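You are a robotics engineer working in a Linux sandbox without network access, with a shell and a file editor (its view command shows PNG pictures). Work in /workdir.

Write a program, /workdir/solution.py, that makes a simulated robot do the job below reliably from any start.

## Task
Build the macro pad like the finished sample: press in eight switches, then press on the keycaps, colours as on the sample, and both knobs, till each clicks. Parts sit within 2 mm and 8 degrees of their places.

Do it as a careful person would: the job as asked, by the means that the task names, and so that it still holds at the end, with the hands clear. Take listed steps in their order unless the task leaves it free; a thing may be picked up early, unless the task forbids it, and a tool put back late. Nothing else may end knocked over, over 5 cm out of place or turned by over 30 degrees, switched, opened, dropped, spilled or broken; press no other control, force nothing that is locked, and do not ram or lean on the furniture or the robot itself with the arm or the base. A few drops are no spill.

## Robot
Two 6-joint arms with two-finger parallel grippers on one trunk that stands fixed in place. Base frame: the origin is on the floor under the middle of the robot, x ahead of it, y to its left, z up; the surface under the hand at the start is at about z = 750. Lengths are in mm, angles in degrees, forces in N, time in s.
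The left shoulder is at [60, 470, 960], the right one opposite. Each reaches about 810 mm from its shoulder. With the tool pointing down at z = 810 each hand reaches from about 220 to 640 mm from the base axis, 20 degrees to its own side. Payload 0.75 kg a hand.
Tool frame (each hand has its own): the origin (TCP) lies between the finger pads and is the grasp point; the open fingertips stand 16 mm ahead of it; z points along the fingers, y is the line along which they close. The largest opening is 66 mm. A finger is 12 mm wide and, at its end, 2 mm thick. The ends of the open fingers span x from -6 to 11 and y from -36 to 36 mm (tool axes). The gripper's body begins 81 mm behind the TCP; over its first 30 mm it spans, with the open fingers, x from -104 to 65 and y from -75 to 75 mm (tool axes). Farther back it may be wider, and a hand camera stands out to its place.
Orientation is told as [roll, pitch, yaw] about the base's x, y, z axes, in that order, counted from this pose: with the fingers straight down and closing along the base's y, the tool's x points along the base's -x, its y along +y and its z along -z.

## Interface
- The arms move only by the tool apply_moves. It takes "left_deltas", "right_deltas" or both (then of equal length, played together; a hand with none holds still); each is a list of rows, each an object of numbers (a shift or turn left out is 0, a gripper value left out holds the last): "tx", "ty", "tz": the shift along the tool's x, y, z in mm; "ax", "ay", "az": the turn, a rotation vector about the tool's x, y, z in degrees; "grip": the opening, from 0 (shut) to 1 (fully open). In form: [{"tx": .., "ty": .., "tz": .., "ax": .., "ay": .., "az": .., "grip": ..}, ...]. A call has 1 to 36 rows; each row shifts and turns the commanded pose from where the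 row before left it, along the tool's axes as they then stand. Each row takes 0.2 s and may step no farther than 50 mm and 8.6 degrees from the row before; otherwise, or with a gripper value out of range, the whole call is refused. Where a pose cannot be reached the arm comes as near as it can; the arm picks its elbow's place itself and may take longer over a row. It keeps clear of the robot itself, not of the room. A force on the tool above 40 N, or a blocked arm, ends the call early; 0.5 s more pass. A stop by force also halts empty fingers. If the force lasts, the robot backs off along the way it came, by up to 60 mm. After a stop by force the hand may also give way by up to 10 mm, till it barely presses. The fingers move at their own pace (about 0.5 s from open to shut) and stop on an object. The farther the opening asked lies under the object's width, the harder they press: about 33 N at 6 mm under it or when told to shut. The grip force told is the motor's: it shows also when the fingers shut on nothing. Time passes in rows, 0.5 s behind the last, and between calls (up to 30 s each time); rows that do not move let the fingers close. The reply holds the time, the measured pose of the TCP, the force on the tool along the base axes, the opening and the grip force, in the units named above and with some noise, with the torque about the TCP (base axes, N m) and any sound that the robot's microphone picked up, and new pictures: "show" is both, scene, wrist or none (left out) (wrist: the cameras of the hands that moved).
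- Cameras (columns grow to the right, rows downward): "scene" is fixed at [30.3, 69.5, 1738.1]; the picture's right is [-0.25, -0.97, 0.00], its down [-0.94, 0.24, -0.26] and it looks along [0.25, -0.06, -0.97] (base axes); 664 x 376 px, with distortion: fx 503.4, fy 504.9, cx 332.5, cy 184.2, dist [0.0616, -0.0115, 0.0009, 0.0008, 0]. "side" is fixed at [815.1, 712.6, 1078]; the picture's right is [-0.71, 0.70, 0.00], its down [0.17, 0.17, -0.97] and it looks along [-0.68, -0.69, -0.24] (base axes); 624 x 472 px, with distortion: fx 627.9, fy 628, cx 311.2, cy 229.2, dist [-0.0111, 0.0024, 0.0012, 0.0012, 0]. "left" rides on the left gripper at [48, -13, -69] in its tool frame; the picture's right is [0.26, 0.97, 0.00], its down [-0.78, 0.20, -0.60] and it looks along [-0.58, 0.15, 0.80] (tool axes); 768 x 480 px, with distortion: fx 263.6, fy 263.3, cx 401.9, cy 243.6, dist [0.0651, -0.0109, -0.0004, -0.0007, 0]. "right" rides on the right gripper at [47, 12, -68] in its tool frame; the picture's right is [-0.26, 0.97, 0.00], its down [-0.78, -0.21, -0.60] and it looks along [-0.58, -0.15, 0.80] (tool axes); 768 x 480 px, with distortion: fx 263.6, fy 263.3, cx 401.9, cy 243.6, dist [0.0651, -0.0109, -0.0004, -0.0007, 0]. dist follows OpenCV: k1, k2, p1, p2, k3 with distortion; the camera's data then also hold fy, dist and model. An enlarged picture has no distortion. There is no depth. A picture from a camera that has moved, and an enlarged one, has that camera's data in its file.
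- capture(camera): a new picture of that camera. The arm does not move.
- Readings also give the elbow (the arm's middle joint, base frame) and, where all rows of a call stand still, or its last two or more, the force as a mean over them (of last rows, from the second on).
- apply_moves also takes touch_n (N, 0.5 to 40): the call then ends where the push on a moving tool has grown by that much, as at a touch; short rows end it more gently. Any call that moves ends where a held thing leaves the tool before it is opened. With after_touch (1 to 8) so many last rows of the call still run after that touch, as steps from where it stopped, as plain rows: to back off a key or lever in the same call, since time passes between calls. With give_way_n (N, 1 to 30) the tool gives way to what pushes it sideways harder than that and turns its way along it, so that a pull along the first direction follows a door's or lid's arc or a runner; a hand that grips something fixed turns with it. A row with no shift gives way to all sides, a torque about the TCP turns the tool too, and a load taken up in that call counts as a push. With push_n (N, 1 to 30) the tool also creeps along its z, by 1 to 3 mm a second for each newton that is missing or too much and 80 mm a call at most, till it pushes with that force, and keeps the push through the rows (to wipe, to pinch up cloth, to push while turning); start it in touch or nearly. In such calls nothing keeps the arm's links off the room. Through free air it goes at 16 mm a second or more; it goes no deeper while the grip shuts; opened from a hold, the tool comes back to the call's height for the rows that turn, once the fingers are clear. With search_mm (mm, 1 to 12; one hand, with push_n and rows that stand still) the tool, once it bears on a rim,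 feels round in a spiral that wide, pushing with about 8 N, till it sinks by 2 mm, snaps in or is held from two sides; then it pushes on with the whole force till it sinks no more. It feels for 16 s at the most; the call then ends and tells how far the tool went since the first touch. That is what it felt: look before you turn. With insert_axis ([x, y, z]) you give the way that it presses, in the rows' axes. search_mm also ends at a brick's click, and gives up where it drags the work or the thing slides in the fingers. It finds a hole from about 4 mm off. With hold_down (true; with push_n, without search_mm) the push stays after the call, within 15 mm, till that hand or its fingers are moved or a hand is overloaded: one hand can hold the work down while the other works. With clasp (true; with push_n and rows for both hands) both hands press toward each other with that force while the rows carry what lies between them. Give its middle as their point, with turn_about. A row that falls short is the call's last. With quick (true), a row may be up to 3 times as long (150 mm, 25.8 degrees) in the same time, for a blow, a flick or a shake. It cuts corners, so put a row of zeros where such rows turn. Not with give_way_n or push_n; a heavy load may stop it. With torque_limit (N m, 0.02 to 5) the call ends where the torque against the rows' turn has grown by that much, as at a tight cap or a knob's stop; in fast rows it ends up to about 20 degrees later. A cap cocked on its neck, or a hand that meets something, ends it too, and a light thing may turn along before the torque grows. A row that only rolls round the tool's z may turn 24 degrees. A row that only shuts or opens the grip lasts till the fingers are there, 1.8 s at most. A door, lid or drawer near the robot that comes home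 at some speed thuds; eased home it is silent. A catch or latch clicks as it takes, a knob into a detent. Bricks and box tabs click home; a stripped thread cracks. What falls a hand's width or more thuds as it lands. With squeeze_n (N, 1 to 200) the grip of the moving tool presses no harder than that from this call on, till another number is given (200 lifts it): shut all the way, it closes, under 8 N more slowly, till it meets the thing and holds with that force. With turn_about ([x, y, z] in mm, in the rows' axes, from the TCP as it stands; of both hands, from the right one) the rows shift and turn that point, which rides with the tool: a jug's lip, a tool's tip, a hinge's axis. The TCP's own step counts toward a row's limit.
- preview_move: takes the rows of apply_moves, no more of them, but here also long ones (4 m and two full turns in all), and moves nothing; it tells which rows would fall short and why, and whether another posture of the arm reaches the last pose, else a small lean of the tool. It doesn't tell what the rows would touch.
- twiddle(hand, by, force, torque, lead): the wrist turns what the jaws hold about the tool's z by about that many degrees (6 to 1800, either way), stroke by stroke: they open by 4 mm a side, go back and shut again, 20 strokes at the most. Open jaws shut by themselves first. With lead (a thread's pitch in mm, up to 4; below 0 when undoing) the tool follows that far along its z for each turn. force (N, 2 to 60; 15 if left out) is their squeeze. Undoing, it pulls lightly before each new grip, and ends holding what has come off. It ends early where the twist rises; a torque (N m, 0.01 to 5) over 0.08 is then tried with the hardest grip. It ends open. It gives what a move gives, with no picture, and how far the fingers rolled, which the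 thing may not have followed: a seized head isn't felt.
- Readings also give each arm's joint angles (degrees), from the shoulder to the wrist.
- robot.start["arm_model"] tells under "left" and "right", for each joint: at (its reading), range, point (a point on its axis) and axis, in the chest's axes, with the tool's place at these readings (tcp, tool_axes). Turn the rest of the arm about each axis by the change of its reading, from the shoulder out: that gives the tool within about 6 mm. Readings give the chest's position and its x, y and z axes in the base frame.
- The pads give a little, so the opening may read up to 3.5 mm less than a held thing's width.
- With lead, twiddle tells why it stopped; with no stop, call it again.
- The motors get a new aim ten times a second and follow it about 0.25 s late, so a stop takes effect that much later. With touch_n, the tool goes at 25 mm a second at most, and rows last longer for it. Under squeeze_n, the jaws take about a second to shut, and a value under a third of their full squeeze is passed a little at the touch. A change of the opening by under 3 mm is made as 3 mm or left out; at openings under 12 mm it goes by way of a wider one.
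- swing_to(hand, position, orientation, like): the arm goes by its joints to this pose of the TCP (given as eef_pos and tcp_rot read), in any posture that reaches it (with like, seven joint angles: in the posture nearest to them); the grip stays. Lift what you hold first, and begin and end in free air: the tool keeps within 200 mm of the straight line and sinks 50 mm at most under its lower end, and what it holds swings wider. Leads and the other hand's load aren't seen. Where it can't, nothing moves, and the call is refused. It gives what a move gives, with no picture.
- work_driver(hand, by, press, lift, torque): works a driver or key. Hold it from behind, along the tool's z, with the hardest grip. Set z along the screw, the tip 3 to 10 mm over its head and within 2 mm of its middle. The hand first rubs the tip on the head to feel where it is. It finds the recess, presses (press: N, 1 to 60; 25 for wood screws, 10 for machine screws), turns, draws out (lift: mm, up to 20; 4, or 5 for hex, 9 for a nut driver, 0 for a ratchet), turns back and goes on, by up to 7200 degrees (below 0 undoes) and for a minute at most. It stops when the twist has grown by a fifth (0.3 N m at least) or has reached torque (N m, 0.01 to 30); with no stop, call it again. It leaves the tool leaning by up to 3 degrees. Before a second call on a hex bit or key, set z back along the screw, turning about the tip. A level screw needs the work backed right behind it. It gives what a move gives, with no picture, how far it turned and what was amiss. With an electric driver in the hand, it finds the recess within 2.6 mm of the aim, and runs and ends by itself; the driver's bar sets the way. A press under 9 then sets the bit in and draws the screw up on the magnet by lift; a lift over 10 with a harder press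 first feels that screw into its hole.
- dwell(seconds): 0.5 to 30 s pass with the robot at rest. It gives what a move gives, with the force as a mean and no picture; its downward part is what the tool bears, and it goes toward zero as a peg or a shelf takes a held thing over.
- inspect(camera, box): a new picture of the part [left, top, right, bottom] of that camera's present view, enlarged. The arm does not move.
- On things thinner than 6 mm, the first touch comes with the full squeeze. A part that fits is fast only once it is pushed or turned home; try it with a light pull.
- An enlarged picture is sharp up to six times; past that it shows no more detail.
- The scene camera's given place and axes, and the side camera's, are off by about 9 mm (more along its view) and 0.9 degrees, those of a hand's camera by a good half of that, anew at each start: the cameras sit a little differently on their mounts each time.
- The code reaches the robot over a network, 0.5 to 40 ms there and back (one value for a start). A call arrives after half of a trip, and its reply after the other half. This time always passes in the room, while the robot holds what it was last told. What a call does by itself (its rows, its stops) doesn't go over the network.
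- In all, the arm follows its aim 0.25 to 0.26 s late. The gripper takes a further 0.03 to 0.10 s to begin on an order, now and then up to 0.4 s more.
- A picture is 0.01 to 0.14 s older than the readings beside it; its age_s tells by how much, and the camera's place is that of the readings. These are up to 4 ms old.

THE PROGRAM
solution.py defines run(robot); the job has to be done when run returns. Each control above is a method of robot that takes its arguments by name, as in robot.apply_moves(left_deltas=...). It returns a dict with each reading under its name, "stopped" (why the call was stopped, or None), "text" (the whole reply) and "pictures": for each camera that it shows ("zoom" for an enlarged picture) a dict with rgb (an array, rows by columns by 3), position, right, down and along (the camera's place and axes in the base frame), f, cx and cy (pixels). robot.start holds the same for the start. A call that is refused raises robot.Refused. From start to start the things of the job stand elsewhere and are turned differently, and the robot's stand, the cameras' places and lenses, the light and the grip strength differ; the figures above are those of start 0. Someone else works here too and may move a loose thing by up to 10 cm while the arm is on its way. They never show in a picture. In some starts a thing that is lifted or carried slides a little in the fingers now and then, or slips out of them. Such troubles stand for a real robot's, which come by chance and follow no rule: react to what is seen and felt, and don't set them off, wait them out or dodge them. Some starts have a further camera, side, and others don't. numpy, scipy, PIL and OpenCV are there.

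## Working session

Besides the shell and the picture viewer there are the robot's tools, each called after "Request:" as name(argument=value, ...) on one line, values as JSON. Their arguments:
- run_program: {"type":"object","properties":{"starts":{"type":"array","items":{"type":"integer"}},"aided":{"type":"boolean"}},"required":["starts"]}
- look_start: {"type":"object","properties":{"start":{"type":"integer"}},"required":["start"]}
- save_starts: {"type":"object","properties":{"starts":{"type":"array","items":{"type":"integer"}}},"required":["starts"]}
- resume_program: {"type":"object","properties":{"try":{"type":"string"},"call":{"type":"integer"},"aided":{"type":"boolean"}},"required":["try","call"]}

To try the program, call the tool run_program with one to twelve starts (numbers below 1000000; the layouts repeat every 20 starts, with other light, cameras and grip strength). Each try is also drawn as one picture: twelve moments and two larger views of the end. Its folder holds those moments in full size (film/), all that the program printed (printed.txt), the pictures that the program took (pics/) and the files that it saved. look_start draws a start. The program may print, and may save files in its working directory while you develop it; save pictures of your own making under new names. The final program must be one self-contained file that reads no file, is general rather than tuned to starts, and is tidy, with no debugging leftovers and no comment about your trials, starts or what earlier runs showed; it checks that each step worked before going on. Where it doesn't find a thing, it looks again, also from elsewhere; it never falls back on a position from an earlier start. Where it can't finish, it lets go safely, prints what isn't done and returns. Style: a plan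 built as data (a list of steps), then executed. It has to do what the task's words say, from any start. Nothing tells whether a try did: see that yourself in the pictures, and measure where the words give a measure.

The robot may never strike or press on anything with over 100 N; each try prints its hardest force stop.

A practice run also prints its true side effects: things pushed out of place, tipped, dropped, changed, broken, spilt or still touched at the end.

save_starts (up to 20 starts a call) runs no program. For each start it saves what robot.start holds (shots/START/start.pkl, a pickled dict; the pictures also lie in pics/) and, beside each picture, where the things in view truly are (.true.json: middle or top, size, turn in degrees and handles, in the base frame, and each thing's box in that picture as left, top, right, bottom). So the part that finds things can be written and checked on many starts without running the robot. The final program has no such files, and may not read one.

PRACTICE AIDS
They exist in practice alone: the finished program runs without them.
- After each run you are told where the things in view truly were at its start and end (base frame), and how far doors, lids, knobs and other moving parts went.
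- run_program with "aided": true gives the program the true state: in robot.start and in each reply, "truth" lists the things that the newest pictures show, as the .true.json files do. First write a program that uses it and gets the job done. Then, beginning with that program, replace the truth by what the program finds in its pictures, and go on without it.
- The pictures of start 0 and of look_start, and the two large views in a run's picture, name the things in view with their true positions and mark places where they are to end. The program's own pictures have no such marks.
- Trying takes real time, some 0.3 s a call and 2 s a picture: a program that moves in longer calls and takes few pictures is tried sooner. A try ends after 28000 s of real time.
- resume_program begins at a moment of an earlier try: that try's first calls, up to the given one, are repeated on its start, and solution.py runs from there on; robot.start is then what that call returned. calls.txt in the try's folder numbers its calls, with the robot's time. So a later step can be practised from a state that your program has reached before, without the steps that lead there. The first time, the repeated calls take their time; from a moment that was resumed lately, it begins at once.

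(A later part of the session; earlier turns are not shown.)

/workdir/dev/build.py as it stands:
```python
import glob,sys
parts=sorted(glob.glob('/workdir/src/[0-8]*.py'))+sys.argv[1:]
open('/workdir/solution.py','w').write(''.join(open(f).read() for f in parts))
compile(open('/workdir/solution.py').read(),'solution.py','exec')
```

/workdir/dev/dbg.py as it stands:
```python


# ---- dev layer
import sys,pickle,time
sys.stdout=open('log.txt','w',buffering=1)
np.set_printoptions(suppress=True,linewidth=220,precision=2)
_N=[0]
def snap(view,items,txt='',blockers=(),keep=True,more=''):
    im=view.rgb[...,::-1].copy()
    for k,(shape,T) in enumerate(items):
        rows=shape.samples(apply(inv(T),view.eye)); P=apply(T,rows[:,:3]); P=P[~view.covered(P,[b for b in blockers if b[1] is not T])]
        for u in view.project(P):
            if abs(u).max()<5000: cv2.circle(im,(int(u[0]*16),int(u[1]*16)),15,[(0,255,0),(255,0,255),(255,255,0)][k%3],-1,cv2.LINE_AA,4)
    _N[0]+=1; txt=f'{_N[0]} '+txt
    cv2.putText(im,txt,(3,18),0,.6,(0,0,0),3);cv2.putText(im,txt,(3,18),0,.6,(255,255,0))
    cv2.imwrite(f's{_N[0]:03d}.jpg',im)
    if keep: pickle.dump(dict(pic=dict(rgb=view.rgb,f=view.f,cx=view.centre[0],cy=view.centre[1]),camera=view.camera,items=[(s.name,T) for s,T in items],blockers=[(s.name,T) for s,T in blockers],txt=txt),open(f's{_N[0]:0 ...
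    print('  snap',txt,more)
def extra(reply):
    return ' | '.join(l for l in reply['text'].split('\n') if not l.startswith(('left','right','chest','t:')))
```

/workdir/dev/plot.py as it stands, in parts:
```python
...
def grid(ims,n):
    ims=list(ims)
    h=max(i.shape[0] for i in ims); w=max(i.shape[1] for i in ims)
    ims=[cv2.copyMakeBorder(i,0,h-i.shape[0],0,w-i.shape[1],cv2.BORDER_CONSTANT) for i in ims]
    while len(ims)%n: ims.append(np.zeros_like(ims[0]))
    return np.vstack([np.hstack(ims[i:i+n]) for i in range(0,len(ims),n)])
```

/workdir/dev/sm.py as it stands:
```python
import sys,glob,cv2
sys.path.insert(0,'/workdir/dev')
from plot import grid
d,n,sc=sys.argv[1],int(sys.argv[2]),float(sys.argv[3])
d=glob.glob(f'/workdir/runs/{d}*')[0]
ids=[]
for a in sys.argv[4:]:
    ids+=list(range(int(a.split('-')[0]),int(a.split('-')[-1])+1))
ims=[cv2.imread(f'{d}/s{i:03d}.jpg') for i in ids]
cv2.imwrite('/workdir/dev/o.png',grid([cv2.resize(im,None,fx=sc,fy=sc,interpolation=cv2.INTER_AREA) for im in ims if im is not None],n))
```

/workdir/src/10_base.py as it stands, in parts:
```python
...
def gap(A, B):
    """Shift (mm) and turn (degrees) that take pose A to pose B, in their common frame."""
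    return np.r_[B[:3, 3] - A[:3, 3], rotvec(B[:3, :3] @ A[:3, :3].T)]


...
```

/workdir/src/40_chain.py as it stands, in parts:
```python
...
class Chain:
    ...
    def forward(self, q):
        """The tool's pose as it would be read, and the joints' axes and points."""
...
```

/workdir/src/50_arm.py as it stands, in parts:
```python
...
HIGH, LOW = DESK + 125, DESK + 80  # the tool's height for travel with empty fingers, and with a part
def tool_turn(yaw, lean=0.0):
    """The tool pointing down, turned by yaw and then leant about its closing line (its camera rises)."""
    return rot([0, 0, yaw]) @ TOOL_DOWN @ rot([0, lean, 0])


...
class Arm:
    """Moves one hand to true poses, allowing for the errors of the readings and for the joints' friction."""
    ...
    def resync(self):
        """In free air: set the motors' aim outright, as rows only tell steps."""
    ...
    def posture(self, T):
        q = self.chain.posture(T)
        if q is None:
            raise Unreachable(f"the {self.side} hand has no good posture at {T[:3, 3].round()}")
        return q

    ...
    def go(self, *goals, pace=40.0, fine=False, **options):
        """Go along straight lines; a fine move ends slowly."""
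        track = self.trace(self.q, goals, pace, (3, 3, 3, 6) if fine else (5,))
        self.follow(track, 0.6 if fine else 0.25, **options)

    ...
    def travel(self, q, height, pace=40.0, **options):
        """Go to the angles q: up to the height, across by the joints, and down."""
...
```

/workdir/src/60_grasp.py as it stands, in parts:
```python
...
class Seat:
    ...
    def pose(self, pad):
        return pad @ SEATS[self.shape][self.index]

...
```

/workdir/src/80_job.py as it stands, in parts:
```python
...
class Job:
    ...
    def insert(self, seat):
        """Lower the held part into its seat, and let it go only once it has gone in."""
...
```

```bash
cd /workdir; for s in 0 2 7; do echo == $s; grep "DROPPED\|TROUBLE\| near \| far \|!!\|^drop" runs/024_start$s/log.txt | cut -c1-160; done
```

```text
== 0
DROPPED knob [249. 161. 757.]
  snap 22 knob far [224. 144. 759.] 
  snap 23 knob near [224. 144. 759.] 
  snap 24 knob near [224. 144. 759.] 
TROUBLE the fingers didn't close on the knob's sides
   !! 157.9 ['heard: thud'] None
DROPPED cap [267.  45. 754.]
  snap 36 cap far [277.  39. 759.] 
  snap 37 cap near [277.  39. 759.] 
  snap 38 cap near [277.  39. 759.] 
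DROPPED cap [321. 139. 754.]
  snap 45 cap far [319. 107. 759.] 
  snap 46 cap near [319. 107. 759.] 
  snap 47 cap near [319. 107. 759.] 
TROUBLE the cap isn't where it was seen
TROUBLE the fingers didn't close on the cap's sides
TROUBLE the switch isn't where it was seen
TROUBLE the switch isn't where it was seen
TROUBLE the fingers didn't close on the switch's sides
TROUBLE the fingers didn't close on the switch's sides
TROUBLE too little of the switch is in view
== 2
DROPPED knob [586. 211. 758.]
  snap 23 knob far [592. 195. 759.] 
  snap 24 knob near [592. 195. 759.] 
  snap 25 knob near [592. 195. 759.] 
DROPPED knob [261. 365. 757.]
  snap 30 knob far [238. 427. 759.] 
DROPPED cap [308.  71. 755.]
  snap 35 cap far [382.  30. 759.] 
  snap 36 cap near [382.  30. 759.] 
  snap 37 cap near [382.  30. 759.] 
DROPPED cap [484. 249. 756.]
  snap 42 cap far [512. 282. 759.] 
  snap 43 cap near [512. 282. 759.] 
  snap 44 cap near [512. 282. 759.] 
DROPPED cap [247. 256. 753.]
  snap 49 cap far [257. 252. 759.] 
  snap 50 cap near [257. 252. 759.] 
  snap 51 cap near [257. 252. 759.] 
DROPPED switch [251. 157. 757.]
  snap 56 switch far [280. 161. 759.] 
  snap 57 switch near [280. 161. 759.] 
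  snap 58 switch near [280. 161. 759.] 
TROUBLE the switch isn't seen between the fingers
TROUBLE the fingers didn't close on the switch's sides
TROUBLE the switch isn't seen between the fingers
TROUBLE the switch isn't where it was seen
== 7
DROPPED knob [262. 182. 758.]
  snap 21 knob far [266. 182. 759.] 
  snap 22 knob near [266. 182. 759.] 
  snap 23 knob near [266. 182. 759.] 
DROPPED knob [488. 124. 758.]
  snap 28 knob far [541. 144. 759.] 
  snap 29 knob near [541. 144. 759.] 
  snap 30 knob near [541. 144. 759.] 
DROPPED cap [310. 128. 754.]
  snap 36 cap far [321. 142. 759.] 
  snap 37 cap near [321. 142. 759.] 
  snap 38 cap near [321. 142. 759.] 
   !! 261.1 ['heard: thud'] None
DROPPED switch [235.  60. 757.]
  snap 44 switch far [189. 167. 759.] 
  snap 45 switch near [189. 167. 759.] 
  snap 46 switch near [189. 167. 759.] 
TROUBLE the fingers didn't close on the switch's sides
TROUBLE the fingers didn't close on the switch's sides
TROUBLE the switch isn't seen between the fingers
TROUBLE too little of the switch is in view
```

```bash
cd /workdir; awk '/^PICK/{p=1} p' runs/024_start0/log.txt | cut -c1-190 | head -70; python3 dev/sm.py 024_start0 5 0.33 21-50
```

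```text
PICK knob [250.7 162.8 750.3] yaw -0 tilt 0 by left lean 0 yaw 180 strain 0.0 t 92.4 call 110
  snap 17 confirm knob 0.80 v1.00 [249.4 161.2 748.5] yaw -2 tilt 0 moved [-1.3 -1.6 -1.8  0.1  0.1 -1.9] t 100.2
  snap 18 pick knob 0.69 v1.00 [249.3 161.3 748.8] yaw -1 tilt 0 moved [-0.1  0.1  0.3  0.   0.   0.5] t 102.4
  snap 19 pick knob 0.70 v1.00 [249.3 161.2 749.1] yaw -1 tilt 0 moved [ 0.  -0.1  0.3 -0.1 -0.   0.4] t 103.8
  snap 20 pick knob 0.70 v1.00 [249.2 161.1 749. ] yaw -1 tilt 0 moved [-0.1 -0.1 -0.1  0.   0.  -0.3] t 105.2
   held 18.9 [-0.8  0.   0.5]
DROPPED knob [249. 161. 757.]
  snap 21 over knob 
  snap 22 knob far [224. 144. 759.] 
  snap 23 knob near [224. 144. 759.] 
  snap 24 knob near [224. 144. 759.] 
PICK knob [252.2 216.1 750.3] yaw -3 tilt 1 by left lean 0 yaw -153 strain 0.0 t 121.7 call 129
  snap 25 confirm knob 0.75 v1.00 [252.  215.4 748.8] yaw -4 tilt 0 moved [-0.2 -0.7 -1.5  0.5  0.3 -1.7] t 128.5
  snap 26 pick knob 0.72 v1.00 [252.3 215.2 748.9] yaw -4 tilt 0 moved [ 0.3 -0.2  0.2  0.  -0.1  0.3] t 130.7
  snap 27 pick knob 0.72 v1.00 [252.  215.2 749.3] yaw -4 tilt 0 moved [-0.3  0.   0.4 -0.1  0.1  0.1] t 132.3
  snap 28 pick knob 0.67 v1.00 [251.8 215.2 749.2] yaw -4 tilt 0 moved [-0.2 -0.  -0.1 -0.  -0.1  0.3] t 133.8
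  snap 29 pick knob 0.69 v0.98 [251.9 215.1 749.3] yaw -4 tilt 0 moved [ 0.1 -0.1  0.   0.   0.2  0.1] t 135.2
TROUBLE the fingers didn't close on the knob's sides
RECOVER t 138.5 call 142 [(array([251., 210., 790.]), 33.9), (array([ 270., -470., 1004.]), 65.5)]
PICK cap [267.7  45.9 750.7] yaw -6 tilt 1 by left lean 0 yaw -6 strain 0.0 t 139.7 call 143
  snap 30 confirm cap 0.81 v1.00 [267.   45.2 747.9] yaw -6 tilt 1 moved [-0.7 -0.6 -2.8 -0.2  0.2  0.1] t 145.5
  snap 31 pick cap 0.79 v1.00 [266.9  45.4 749. ] yaw -5 tilt 1 moved [-0.2  0.1  1.1 -0.   0.1  0. ] t 147.2
  snap 32 pick cap 0.75 v1.00 [267.1  45.4 748.9] yaw -5 tilt 1 moved [ 0.3  0.1 -0.1 -0.  -0.1  0. ] t 148.9
  snap 33 pick cap 0.76 v1.00 [266.7  45.9 748.4] yaw -6 tilt 1 moved [-0.4  0.5 -0.5  0.2  0.2 -0.2] t 150.3
  snap 34 pick cap 0.74 v1.00 [267.1  45.3 748.9] yaw -6 tilt 1 moved [ 0.4 -0.6  0.5 -0.2  0.   0. ] t 152.2
   held 16.4 [-2.5  0.  -2. ]
   !! 157.9 ['heard: thud'] None
DROPPED cap [267.  45. 754.]
  snap 35 over cap 
  snap 36 cap far [277.  39. 759.] 
  snap 37 cap near [277.  39. 759.] 
  snap 38 cap near [277.  39. 759.] 
PICK cap [321.6 139.5 750.8] yaw 7 tilt 1 by left lean 0 yaw -83 strain 0.0 t 168.1 call 165
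  snap 39 confirm cap 0.71 v1.00 [321.5 138.9 748.5] yaw 7 tilt 1 moved [-0.1 -0.6 -2.3  1.4  0.5 -0.2] t 173.3
  snap 40 pick cap 0.72 v1.00 [321.3 139.2 748.8] yaw 6 tilt 1 moved [-0.2  0.4  0.3 -1.6 -0.4 -0.1] t 175.1
  snap 41 pick cap 0.71 v1.00 [321.  139.1 749.2] yaw 7 tilt 2 moved [-0.3 -0.1  0.4  2.3  0.3  0. ] t 176.7
  snap 42 pick cap 0.64 v1.00 [321.2 139.  749.2] yaw 7 tilt 2 moved [ 0.2 -0.1 -0.   0.3 -1.   0.2] t 178.2
  snap 43 pick cap 0.65 v1.00 [321.4 138.8 748.8] yaw 6 tilt 2 moved [ 0.2 -0.2 -0.3 -0.2  0.8 -0.4] t 180.0
   held 16.4 [-0.2  0.  -0.9]
DROPPED cap [321. 139. 754.]
  snap 44 over cap 
  snap 45 cap far [319. 107. 759.] 
  snap 46 cap near [319. 107. 759.] 
  snap 47 cap near [319. 107. 759.] 
PICK cap [363.9 214.6 752. ] yaw 19 tilt 1 by left lean 0 yaw -71 strain 0.0 t 189.7 call 186
  snap 48 confirm cap 0.85 v0.59 [363.5 214.  750.2] yaw 19 tilt 1 moved [-0.4 -0.5 -1.8 -0.5  1.1 -0.2] t 190.6
TROUBLE the cap isn't where it was seen
RECOVER t 190.6 call 188 [(array([321., 143., 904.]), 31.8), (array([ 270., -470., 1004.]), 65.5)]
PICK cap [297.5 239.  751.1] yaw 12 tilt 1 by left lean 0 yaw -78 strain 0.0 t 190.6 call 188
  snap 49 confirm cap 0.85 v0.65 [296.9 239.5 748.8] yaw 11 tilt 1 moved [-0.6  0.5 -2.3 -0.5 -1.6 -0.1] t 191.8
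  snap 50 pick cap 0.85 v0.66 [296.9 239.4 748.9] yaw 12 tilt 1 moved [ 0.  -0.1  0.1  0.1  0.3  0.2] t 192.7
  snap 51 pick cap 0.85 v0.64 [296.8 239.5 748.6] yaw 12 tilt 1 moved [-0.1  0.1 -0.3  0.  -0.1 -0. ] t 193.5
  snap 52 pick cap 0.86 v0.65 [296.9 239.5 748.5] yaw 11 tilt 1 moved [ 0.1  0.  -0.1  0.1 -0.1 -0.1] t 194.3
  snap 53 pick cap 0.85 v0.69 [296.6 239.5 748.5] yaw 12 tilt 1 moved [-0.3  0.   0.  -0.1  0.   0. ] t 195.2
TROUBLE the fingers didn't close on the cap's sides
RECOVER t 197.8 call 201 [(array([318., 141., 905.]), 31.8), (array([ 270., -470., 1004.]), 65.5)]
PICK switch [264.3  89.8 753. ] yaw 14 tilt 0 by left lean 0 yaw -76 strain 0.0 t 197.8 call 201
  snap 54 confirm switch 0.08 v1.00 [265.7  83.3 751.7] yaw 15 tilt 17 moved [  1.4  -6.5  -1.3 -17.1   1.9   1.9] t 199.2
TROUBLE the switch isn't where it was seen
RECOVER t 199.2 call 203 [(array([318., 141., 905.]), 29.0), (array([ 270., -470., 1004.]), 65.5)]
PICK switch [500.2 131.6 752.5] yaw 38 tilt 0 by left lean 0 yaw -142 strain 0.2 t 199.2 call 203
  snap 55 confirm switch 0.06 v1.00 [511.2 140.4 750.9] yaw 49 tilt 20 moved [ 11.    8.9  -1.6  -4.6 -19.7   9.3] t 200.3
TROUBLE the switch isn't where it was seen
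RECOVER t 200.3 call 205 [(array([318., 141., 905.]), 29.0), (array([ 270., -470., 1004.]), 65.5)]
PICK switch [447.8 219.8 753.9] yaw 11 tilt 0 by left lean 0 yaw 11 strain 0.0 t 200.3 call 205
  snap 56 confirm switch 0.57 v0.98 [447.1 218.9 750.8] yaw 12 tilt 0 moved [-0.7 -0.9 -3.1  0.7 -0.1  0.5] t 201.4
  snap 57 pick switch 0.61 v1.00 [448.  220.6 748.2] yaw 12 tilt 1 moved [ 0.9  1.7 -2.6  0.3 -0.   0.2] t 207.0
  snap 58 pick switch 0.60 v1.00 [448.9 221.  746.9] yaw 12 tilt 1 moved [ 0.9  0.4 -1.2  0.4 -0.7 -0.3] t 212.7
  snap 59 pick switch 0.59 v1.00 [449.6 219.5 747. ] yaw 11 tilt 1 moved [ 0.7 -1.5  0.1 -0.6  0.2 -0.3] t 215.9
  snap 60 pick switch 0.65 v1.00 [448.8 219.3 749.1] yaw 11 tilt 1 moved [-0.8 -0.2  2.   0.   0.3  0.1] t 219.3
```

View /workdir/dev/o.png

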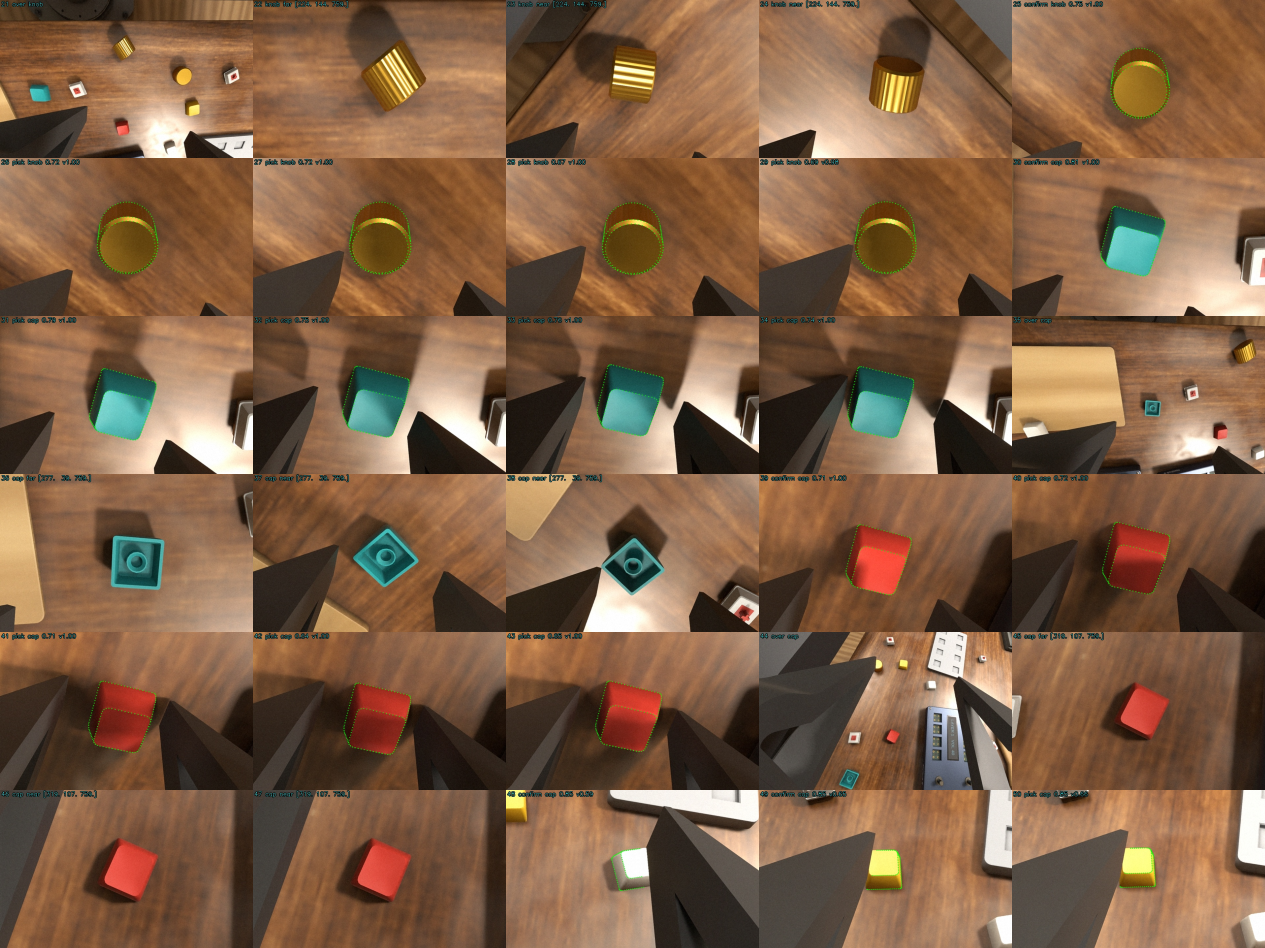

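```bash
cd /workdir; ls runs/024_start0 | grep -v "^s[0-9]" ; sed -n 118,142p runs/024_start0/calls.txt | tr '\n' ';'; echo; sed -n 175,205p runs/024_start0/calls.txt | tr '\n' ';'; ls runs/024_start0/pics | head -5; grep -rn "short\|reach" runs/0*/printed.txt | cut -c1-250 | head
```

```text
calls.txt
film
film.png
log.txt
pics
printed.txt
solution.py
118 105.2 s inspect;119 106.2 s apply_moves;120 108.2 s apply_moves;121 109.2 s apply_moves;122 110.3 s apply_moves;123 116.1 s apply_moves;124 116.1 s inspect;125 116.2 s inspect;126 118.3 s apply_moves;127 118.3 s inspect;128 121.7 s apply_moves;129 121.7 s inspect;130 128.5 s apply_moves;131 128.5 s inspect;132 130.7 s apply_moves;133 130.7 s inspect;134 132.3 s apply_moves;135 132.4 s inspect;136 133.8 s apply_moves;137 133.8 s inspect;138 135.2 s apply_moves;139 135.3 s inspect;140 136.7 s apply_moves;141 137.6 s apply_moves;142 138.5 s apply_moves;
175 180.0 s inspect;176 181.0 s apply_moves;177 184.3 s apply_moves;178 185.2 s apply_moves;179 186.3 s apply_moves;180 187.6 s apply_moves;181 187.6 s inspect;182 187.7 s inspect;183 188.9 s apply_moves;184 188.9 s inspect;185 189.7 s apply_moves;186 189.8 s inspect;187 190.6 s apply_moves;188 190.6 s inspect;189 191.8 s apply_moves;190 191.8 s inspect;191 192.7 s apply_moves;192 192.7 s inspect;193 193.5 s apply_moves;194 193.5 s inspect;195 194.3 s apply_moves;196 194.4 s inspect;197 195.2 s apply_moves;198 195.2 s inspect;199 196.0 s apply_moves;200 196.9 s apply_moves;201 197.8 s apply_moves;202 199.2 s apply_moves;203 199.2 s inspect;204 200.3 s apply_moves;205 200.3 s inspect;000_left.json
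000_left.png
000_right.json
000_right.png
000_scene.json
runs/003_start0/printed.txt:3:every row is in reach
runs/003_start1/printed.txt:3:every row is in reach
runs/003_start2/printed.txt:3:every row is in reach
```

```bash
cd /workdir; cat > dev/exp11.py <<'EOF'

def run(robot):
    L=Arm(robot,'left')
    old=Arm.play
    def play(s,rows,**o):
        t=s.reply['t']; old(s,rows,**o); print(len(rows),'rows',round(s.reply['t']-t,1),'s',s.reply['stopped'],extra(s.reply),'|| off',gap(s.commanded,s.chain.forward(s.q)[0]).round(1),s.q.round())
    Arm.play=play
    T=pose([321,139,830],tool_turn(-83)); L.travel(L.posture(T),HIGH)
    for lean in (30,45,60):
        print('lean',lean); L.go(pose(T[:3,3],tool_turn(-83,lean))); L.play([{}]*2)
    L.travel(L.posture(T),HIGH)
    L.resync(); print(extra(L.reply))
    L.travel(L.posture(T),HIGH)
    T=pose([252,215,830],tool_turn(180)); L.travel(L.posture(T),HIGH)
    for lean in (-15,-30,15,30,45):
        print('lean',lean); L.go(pose(T[:3,3],tool_turn(180,lean)))
    L.travel(L.posture(pose([252,215,790],tool_turn(-153))),HIGH)
    L.resync(); L.travel(L.posture(pose([252,215,790],tool_turn(-153))),HIGH)
    L.go(pose([252,215,770],tool_turn(-153)),fine=True)
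    print(L.chain.range)
EOF
python3 dev/build.py dev/dbg.py dev/exp11.py && echo ok
```

```text
ok
```

Request:
run_program(starts=[0])

```text
start 0: the program ran to its end; ended at 21 s after 21 calls; force stops 0; side effects: none; picture: runs/025_start0/film.png
truly, at the start (base frame, mm): macro pad case middle [411.0, 113.0, 765.0], turned -81.0 degrees; key switch middle [257.0, 90.0, 758.0], turned 14.0 degrees; red blank keycap middle [359.0, -159.0, 755.0], turned 97.0 degrees; key switch middle [248.0, 283.0, 758.0], turned -62.0 degrees; white blank keycap middle [293.0, -94.0, 760.0], turned -177.0 degrees; key switch middle [467.0, 324.0, 758.0], turned 106.0 degrees; teal blank keycap middle [286.0, -225.0, 755.0], turned 29.0 degrees; key switch middle [494.0, 133.0, 758.0], turned 38.0 degrees; yellow blank keycap middle [290.0, 239.0, 755.0], turned 11.0 degrees; key switch middle [441.0, 219.0, 758.0], turned 11.0 degrees; teal blank keycap middle [260.0, 46.0, 755.0], turned 174.0 degrees; key switch middle [310.0, 357.0, 758.0], turned 115.0 degrees; yellow blank keycap middle [351.0, -203.0, 755.0], turned -147.0 degrees; key switch middle [256.0, 432.0, 758.0], turned 20.0 degrees; white blank keycap middle [357.0, 214.0, 755.0], turned -72.0 degrees; key switch middle [226.0, 379.0, 758.0], turned 21.0 degrees
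truly, at the end (base frame, mm): macro pad case middle [411.0, 113.0, 765.0], turned -81.0 degrees; key switch middle [257.0, 90.0, 758.0], turned 14.0 degrees; red blank keycap middle [359.0, -159.0, 755.0], turned 97.0 degrees; key switch middle [248.0, 283.0, 758.0], turned -62.0 degrees; white blank keycap middle [293.0, -94.0, 760.0], turned -177.0 degrees; key switch middle [467.0, 324.0, 758.0], turned 106.0 degrees; teal blank keycap middle [286.0, -225.0, 755.0], turned 29.0 degrees; key switch middle [494.0, 133.0, 758.0], turned 38.0 degrees; yellow blank keycap middle [290.0, 239.0, 755.0], turned 11.0 degrees; key switch middle [441.0, 219.0, 758.0], turned 11.0 degrees; teal blank keycap middle [260.0, 46.0, 755.0], turned 174.0 degrees; key switch middle [310.0, 357.0, 758.0], turned 115.0 degrees; yellow blank keycap middle [351.0, -203.0, 755.0], turned -147.0 degrees; key switch middle [256.0, 432.0, 758.0], turned 20.0 degrees; white blank keycap middle [357.0, 214.0, 755.0], turned -72.0 degrees; key switch middle [226.0, 379.0, 758.0], turned 21.0 degrees
```

```bash
cd /workdir; cut -c1-420 runs/025_start0/log.txt
```

```text
15 rows 3.5 s None  || off [ 0.3  1.6 -0.9  0.3  0.3  0.3] [ 52.  25. 102.  -0.  54. -31.]
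lean 30
5 rows 1.5 s None  || off [-1.8  3.3 -4.5  0.5  0.4  0.1] [ 58.  42.  76. -13.  89. -22.]
2 rows 1.0 s None  || off [-1.7  3.1 -4.4  0.6  0.5  0.1] [ 58.  42.  76. -13.  90. -22.]
lean 45
3 rows 1.1 s None  || off [-1.5  3.2 -5.1  0.3  0.4  0.3] [ 59.  52.  62. -17. 107. -22.]
2 rows 0.9 s None  || off [-1.5  3.  -5.   0.4  0.4  0.3] [ 59.  52.  62. -17. 107. -22.]
lean 60
3 rows 1.3 s None  || off [-0.9  3.3 -5.   0.4  0.6  0.1] [ 61.  64.  47. -23. 125. -26.]
2 rows 0.9 s None  || off [-0.6  2.8 -5.1  0.4  0.5  0.2] [ 61.  64.  47. -24. 125. -26.]
14 rows 0.8 s None  || off [-2.4  2.6  4.6 60.6  8.  -0.5] [ 61.  63.  48. -24. 125. -26.]

14 rows 0.9 s None  || off [-6.6  7.3 16.4 61.4  8.9 -1.1] [ 61.  61.  51. -24. 125. -27.]
28 rows 0.8 s None  || off [ 62.3 -69.3  16.4  52.6 -43.6  85.6] [ 61.  61.  51. -24. 125. -27.]
lean -15
29 rows 0.8 s None  || off [ 60.4 -69.    9.2  64.7 -53.3  80.3] [ 61.  61.  51. -24. 125. -27.]
lean -30
30 rows 0.7 s None  || off [ 65.3 -73.   15.1  77.1 -66.1  71.9] [ 61.  61.  52. -24. 125. -26.]
lean 15
28 rows 0.7 s None  || off [ 61.6 -70.5  10.7  41.  -32.7  91.1] [ 61.  60.  52. -24. 125. -25.]
lean 30
26 rows 0.8 s None  || off [ 62.3 -69.   10.8  28.3 -23.   95.8] [ 60.  60.  52. -24. 125. -25.]
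lean 45
26 rows 0.8 s None  || off [ 64.9 -67.6  11.7  16.3 -12.4  98. ] [ 60.  60.  53. -24. 125. -24.]
30 rows 0.8 s None  || off [ 66.4 -66.8  59.3  59.6 -29.5  65. ] [ 60.  60.  53. -23. 125. -23.]
19 rows 0.8 s None  || off [ 66.2 -59.5  70.1  60.7 -28.4  63.4] [ 59.  57.  56. -24. 125. -25.]
25 rows 0.7 s None  || off [ 62.7 -55.5  80.6  61.6 -26.8  64.1] [ 59.  57.  56. -24. 125. -25.]
[[-175.  175.]
 [-104.   70.]
 [   2.  178.]
 [-175.  175.]
 [-105.  126.]
 [-175.  175.]]
```

```bash
cd /workdir; cat > dev/sm2.py <<'EOF'
import sys,glob,cv2
sys.path.insert(0,'/workdir/dev')
from plot import grid
n,sc=int(sys.argv[1]),float(sys.argv[2]); ims=[]
for a in sys.argv[3:]:
    d,r=a.split(':'); d=sorted(glob.glob(f'/workdir/runs/{d}*'))[0]
    for x in r.split(','):
        for i in range(int(x.split('-')[0]),int(x.split('-')[-1])+1):
            im=cv2.imread(f'{d}/s{i:03d}.jpg')
            if im is not None: ims.append(cv2.resize(im,None,fx=sc,fy=sc,interpolation=cv2.INTER_AREA))
cv2.imwrite('/workdir/dev/o.png',grid(ims,n))
EOF
python3 dev/sm2.py 6 0.33 024_start2:23-25,35-37,42-44,49-51,56-58,29-30,48 024_start7:21-23,28-30,36-38,43
```

```text
(no output)
```

View /workdir/dev/o.png

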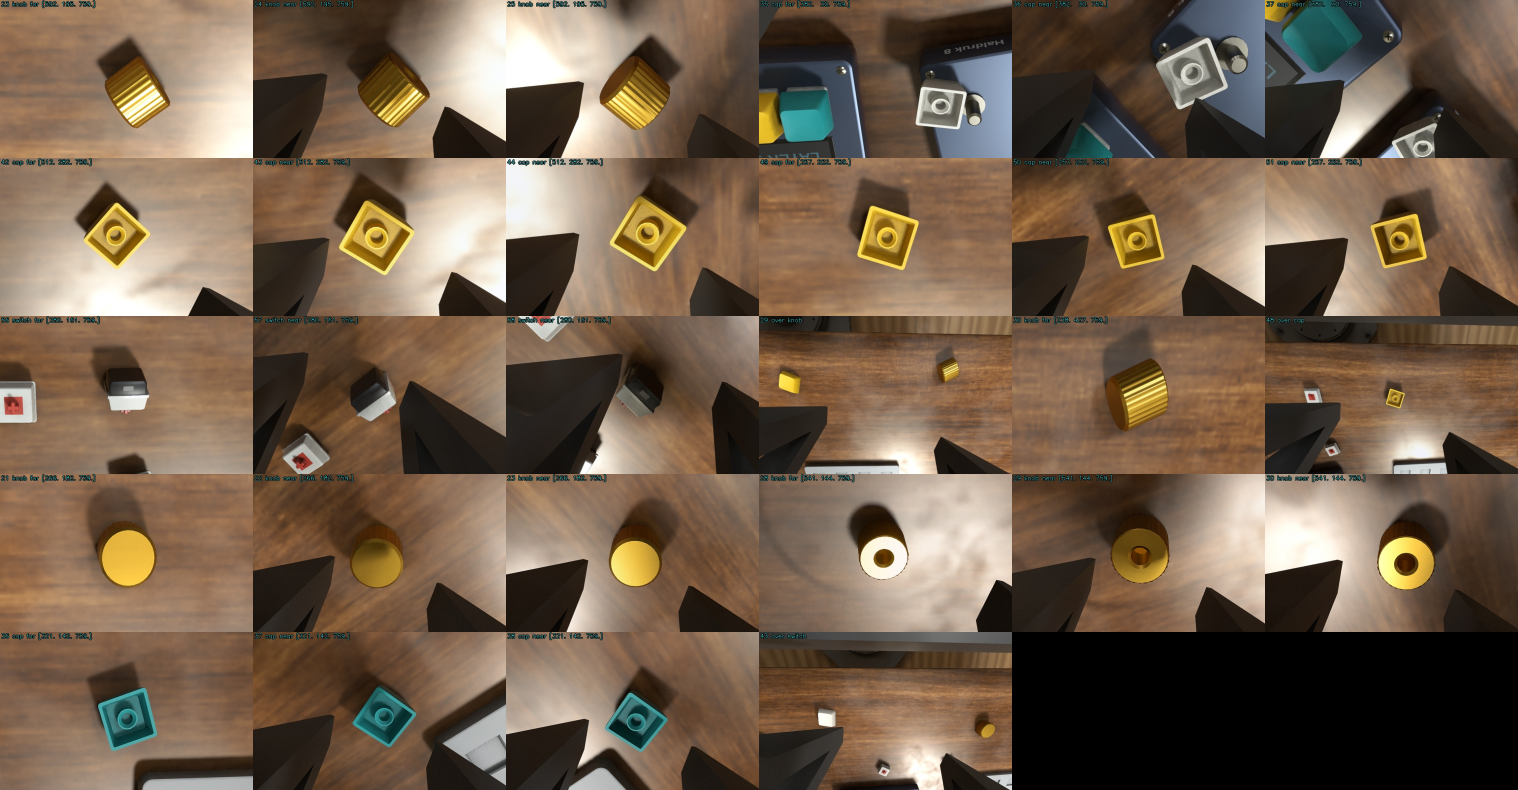

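```bash
cd /workdir; cat > /tmp/c.py <<'EOF'
import cv2,numpy as np,sys
sys.path.insert(0,'/workdir/dev')
from plot import grid
ims=[]
for d,i,x,y in (('024_start2',43,370,240),('024_start7',36,385,270),('024_start2',56,385,220),('024_start2',57,370,240),('024_start2',58,410,230),('024_start2',25,390,280),('024_start7',30,430,260),('024_start0',24,405,260)):
    im=cv2.imread(f'/workdir/runs/{d}/s{i:03d}.jpg')[y-130:y+130,x-130:x+130]
    im=(255*(im/255)**0.75).astype(np.uint8)
    ims.append(cv2.resize(im,None,fx=1.4,fy=1.4,interpolation=cv2.INTER_CUBIC))
cv2.imwrite('/workdir/dev/o.png',grid(ims,4))
EOF
python3 /tmp/c.py; cat dev/core.py
```

```text
import glob,sys,pickle,time
sys.path.insert(0,'/workdir/dev')
for f in sorted(glob.glob('/workdir/src/[0-8]*.py')): exec(compile(open(f).read(),f,'exec'),globals())
from plot import grid,panel
np.set_printoptions(suppress=True,linewidth=200,precision=2)
def cam_of(p):
    u,_,vt=np.linalg.svd(np.array([p['right'],p['down'],p['along']]).T); return pose(p['position'],u@vt)
def show(view,items,blockers=(),z=1,crop=None,txt=''):
    im=cv2.resize(view.rgb[...,::-1],None,fx=z,fy=z,interpolation=cv2.INTER_AREA if z<1 else cv2.INTER_CUBIC).copy()
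    for k,(shape,T) in enumerate(items):
        rows=shape.samples(apply(inv(T),view.eye)); P=apply(T,rows[:,:3]); P=P[~view.covered(P,[b for b in blockers if b[1] is not T])]
        for u in (view.project(P)+.5)*z-.5:
            if abs(u).max()<5000: cv2.circle(im,(int(u[0]*16),int(u[1]*16)),13,[(0,255,0),(255,0,255),(255,255,0)][k%3],-1,cv2.LINE_AA,4)
    if crop:
        c=(view.project(apply(items[0][1],items[0][0].centre))*z).astype(int); c=np.clip(c,crop,np.maximum(crop,np.array(im.shape[1::-1])-crop)); im=im[c[1]-crop:c[1]+crop,c[0]-crop:c[0]+crop].copy()
    cv2.putText(im,txt,(3,14),0,.45,(0,0,0),3);cv2.putText(im,txt,(3,14),0,.45,(255,255,0))
    return im
```

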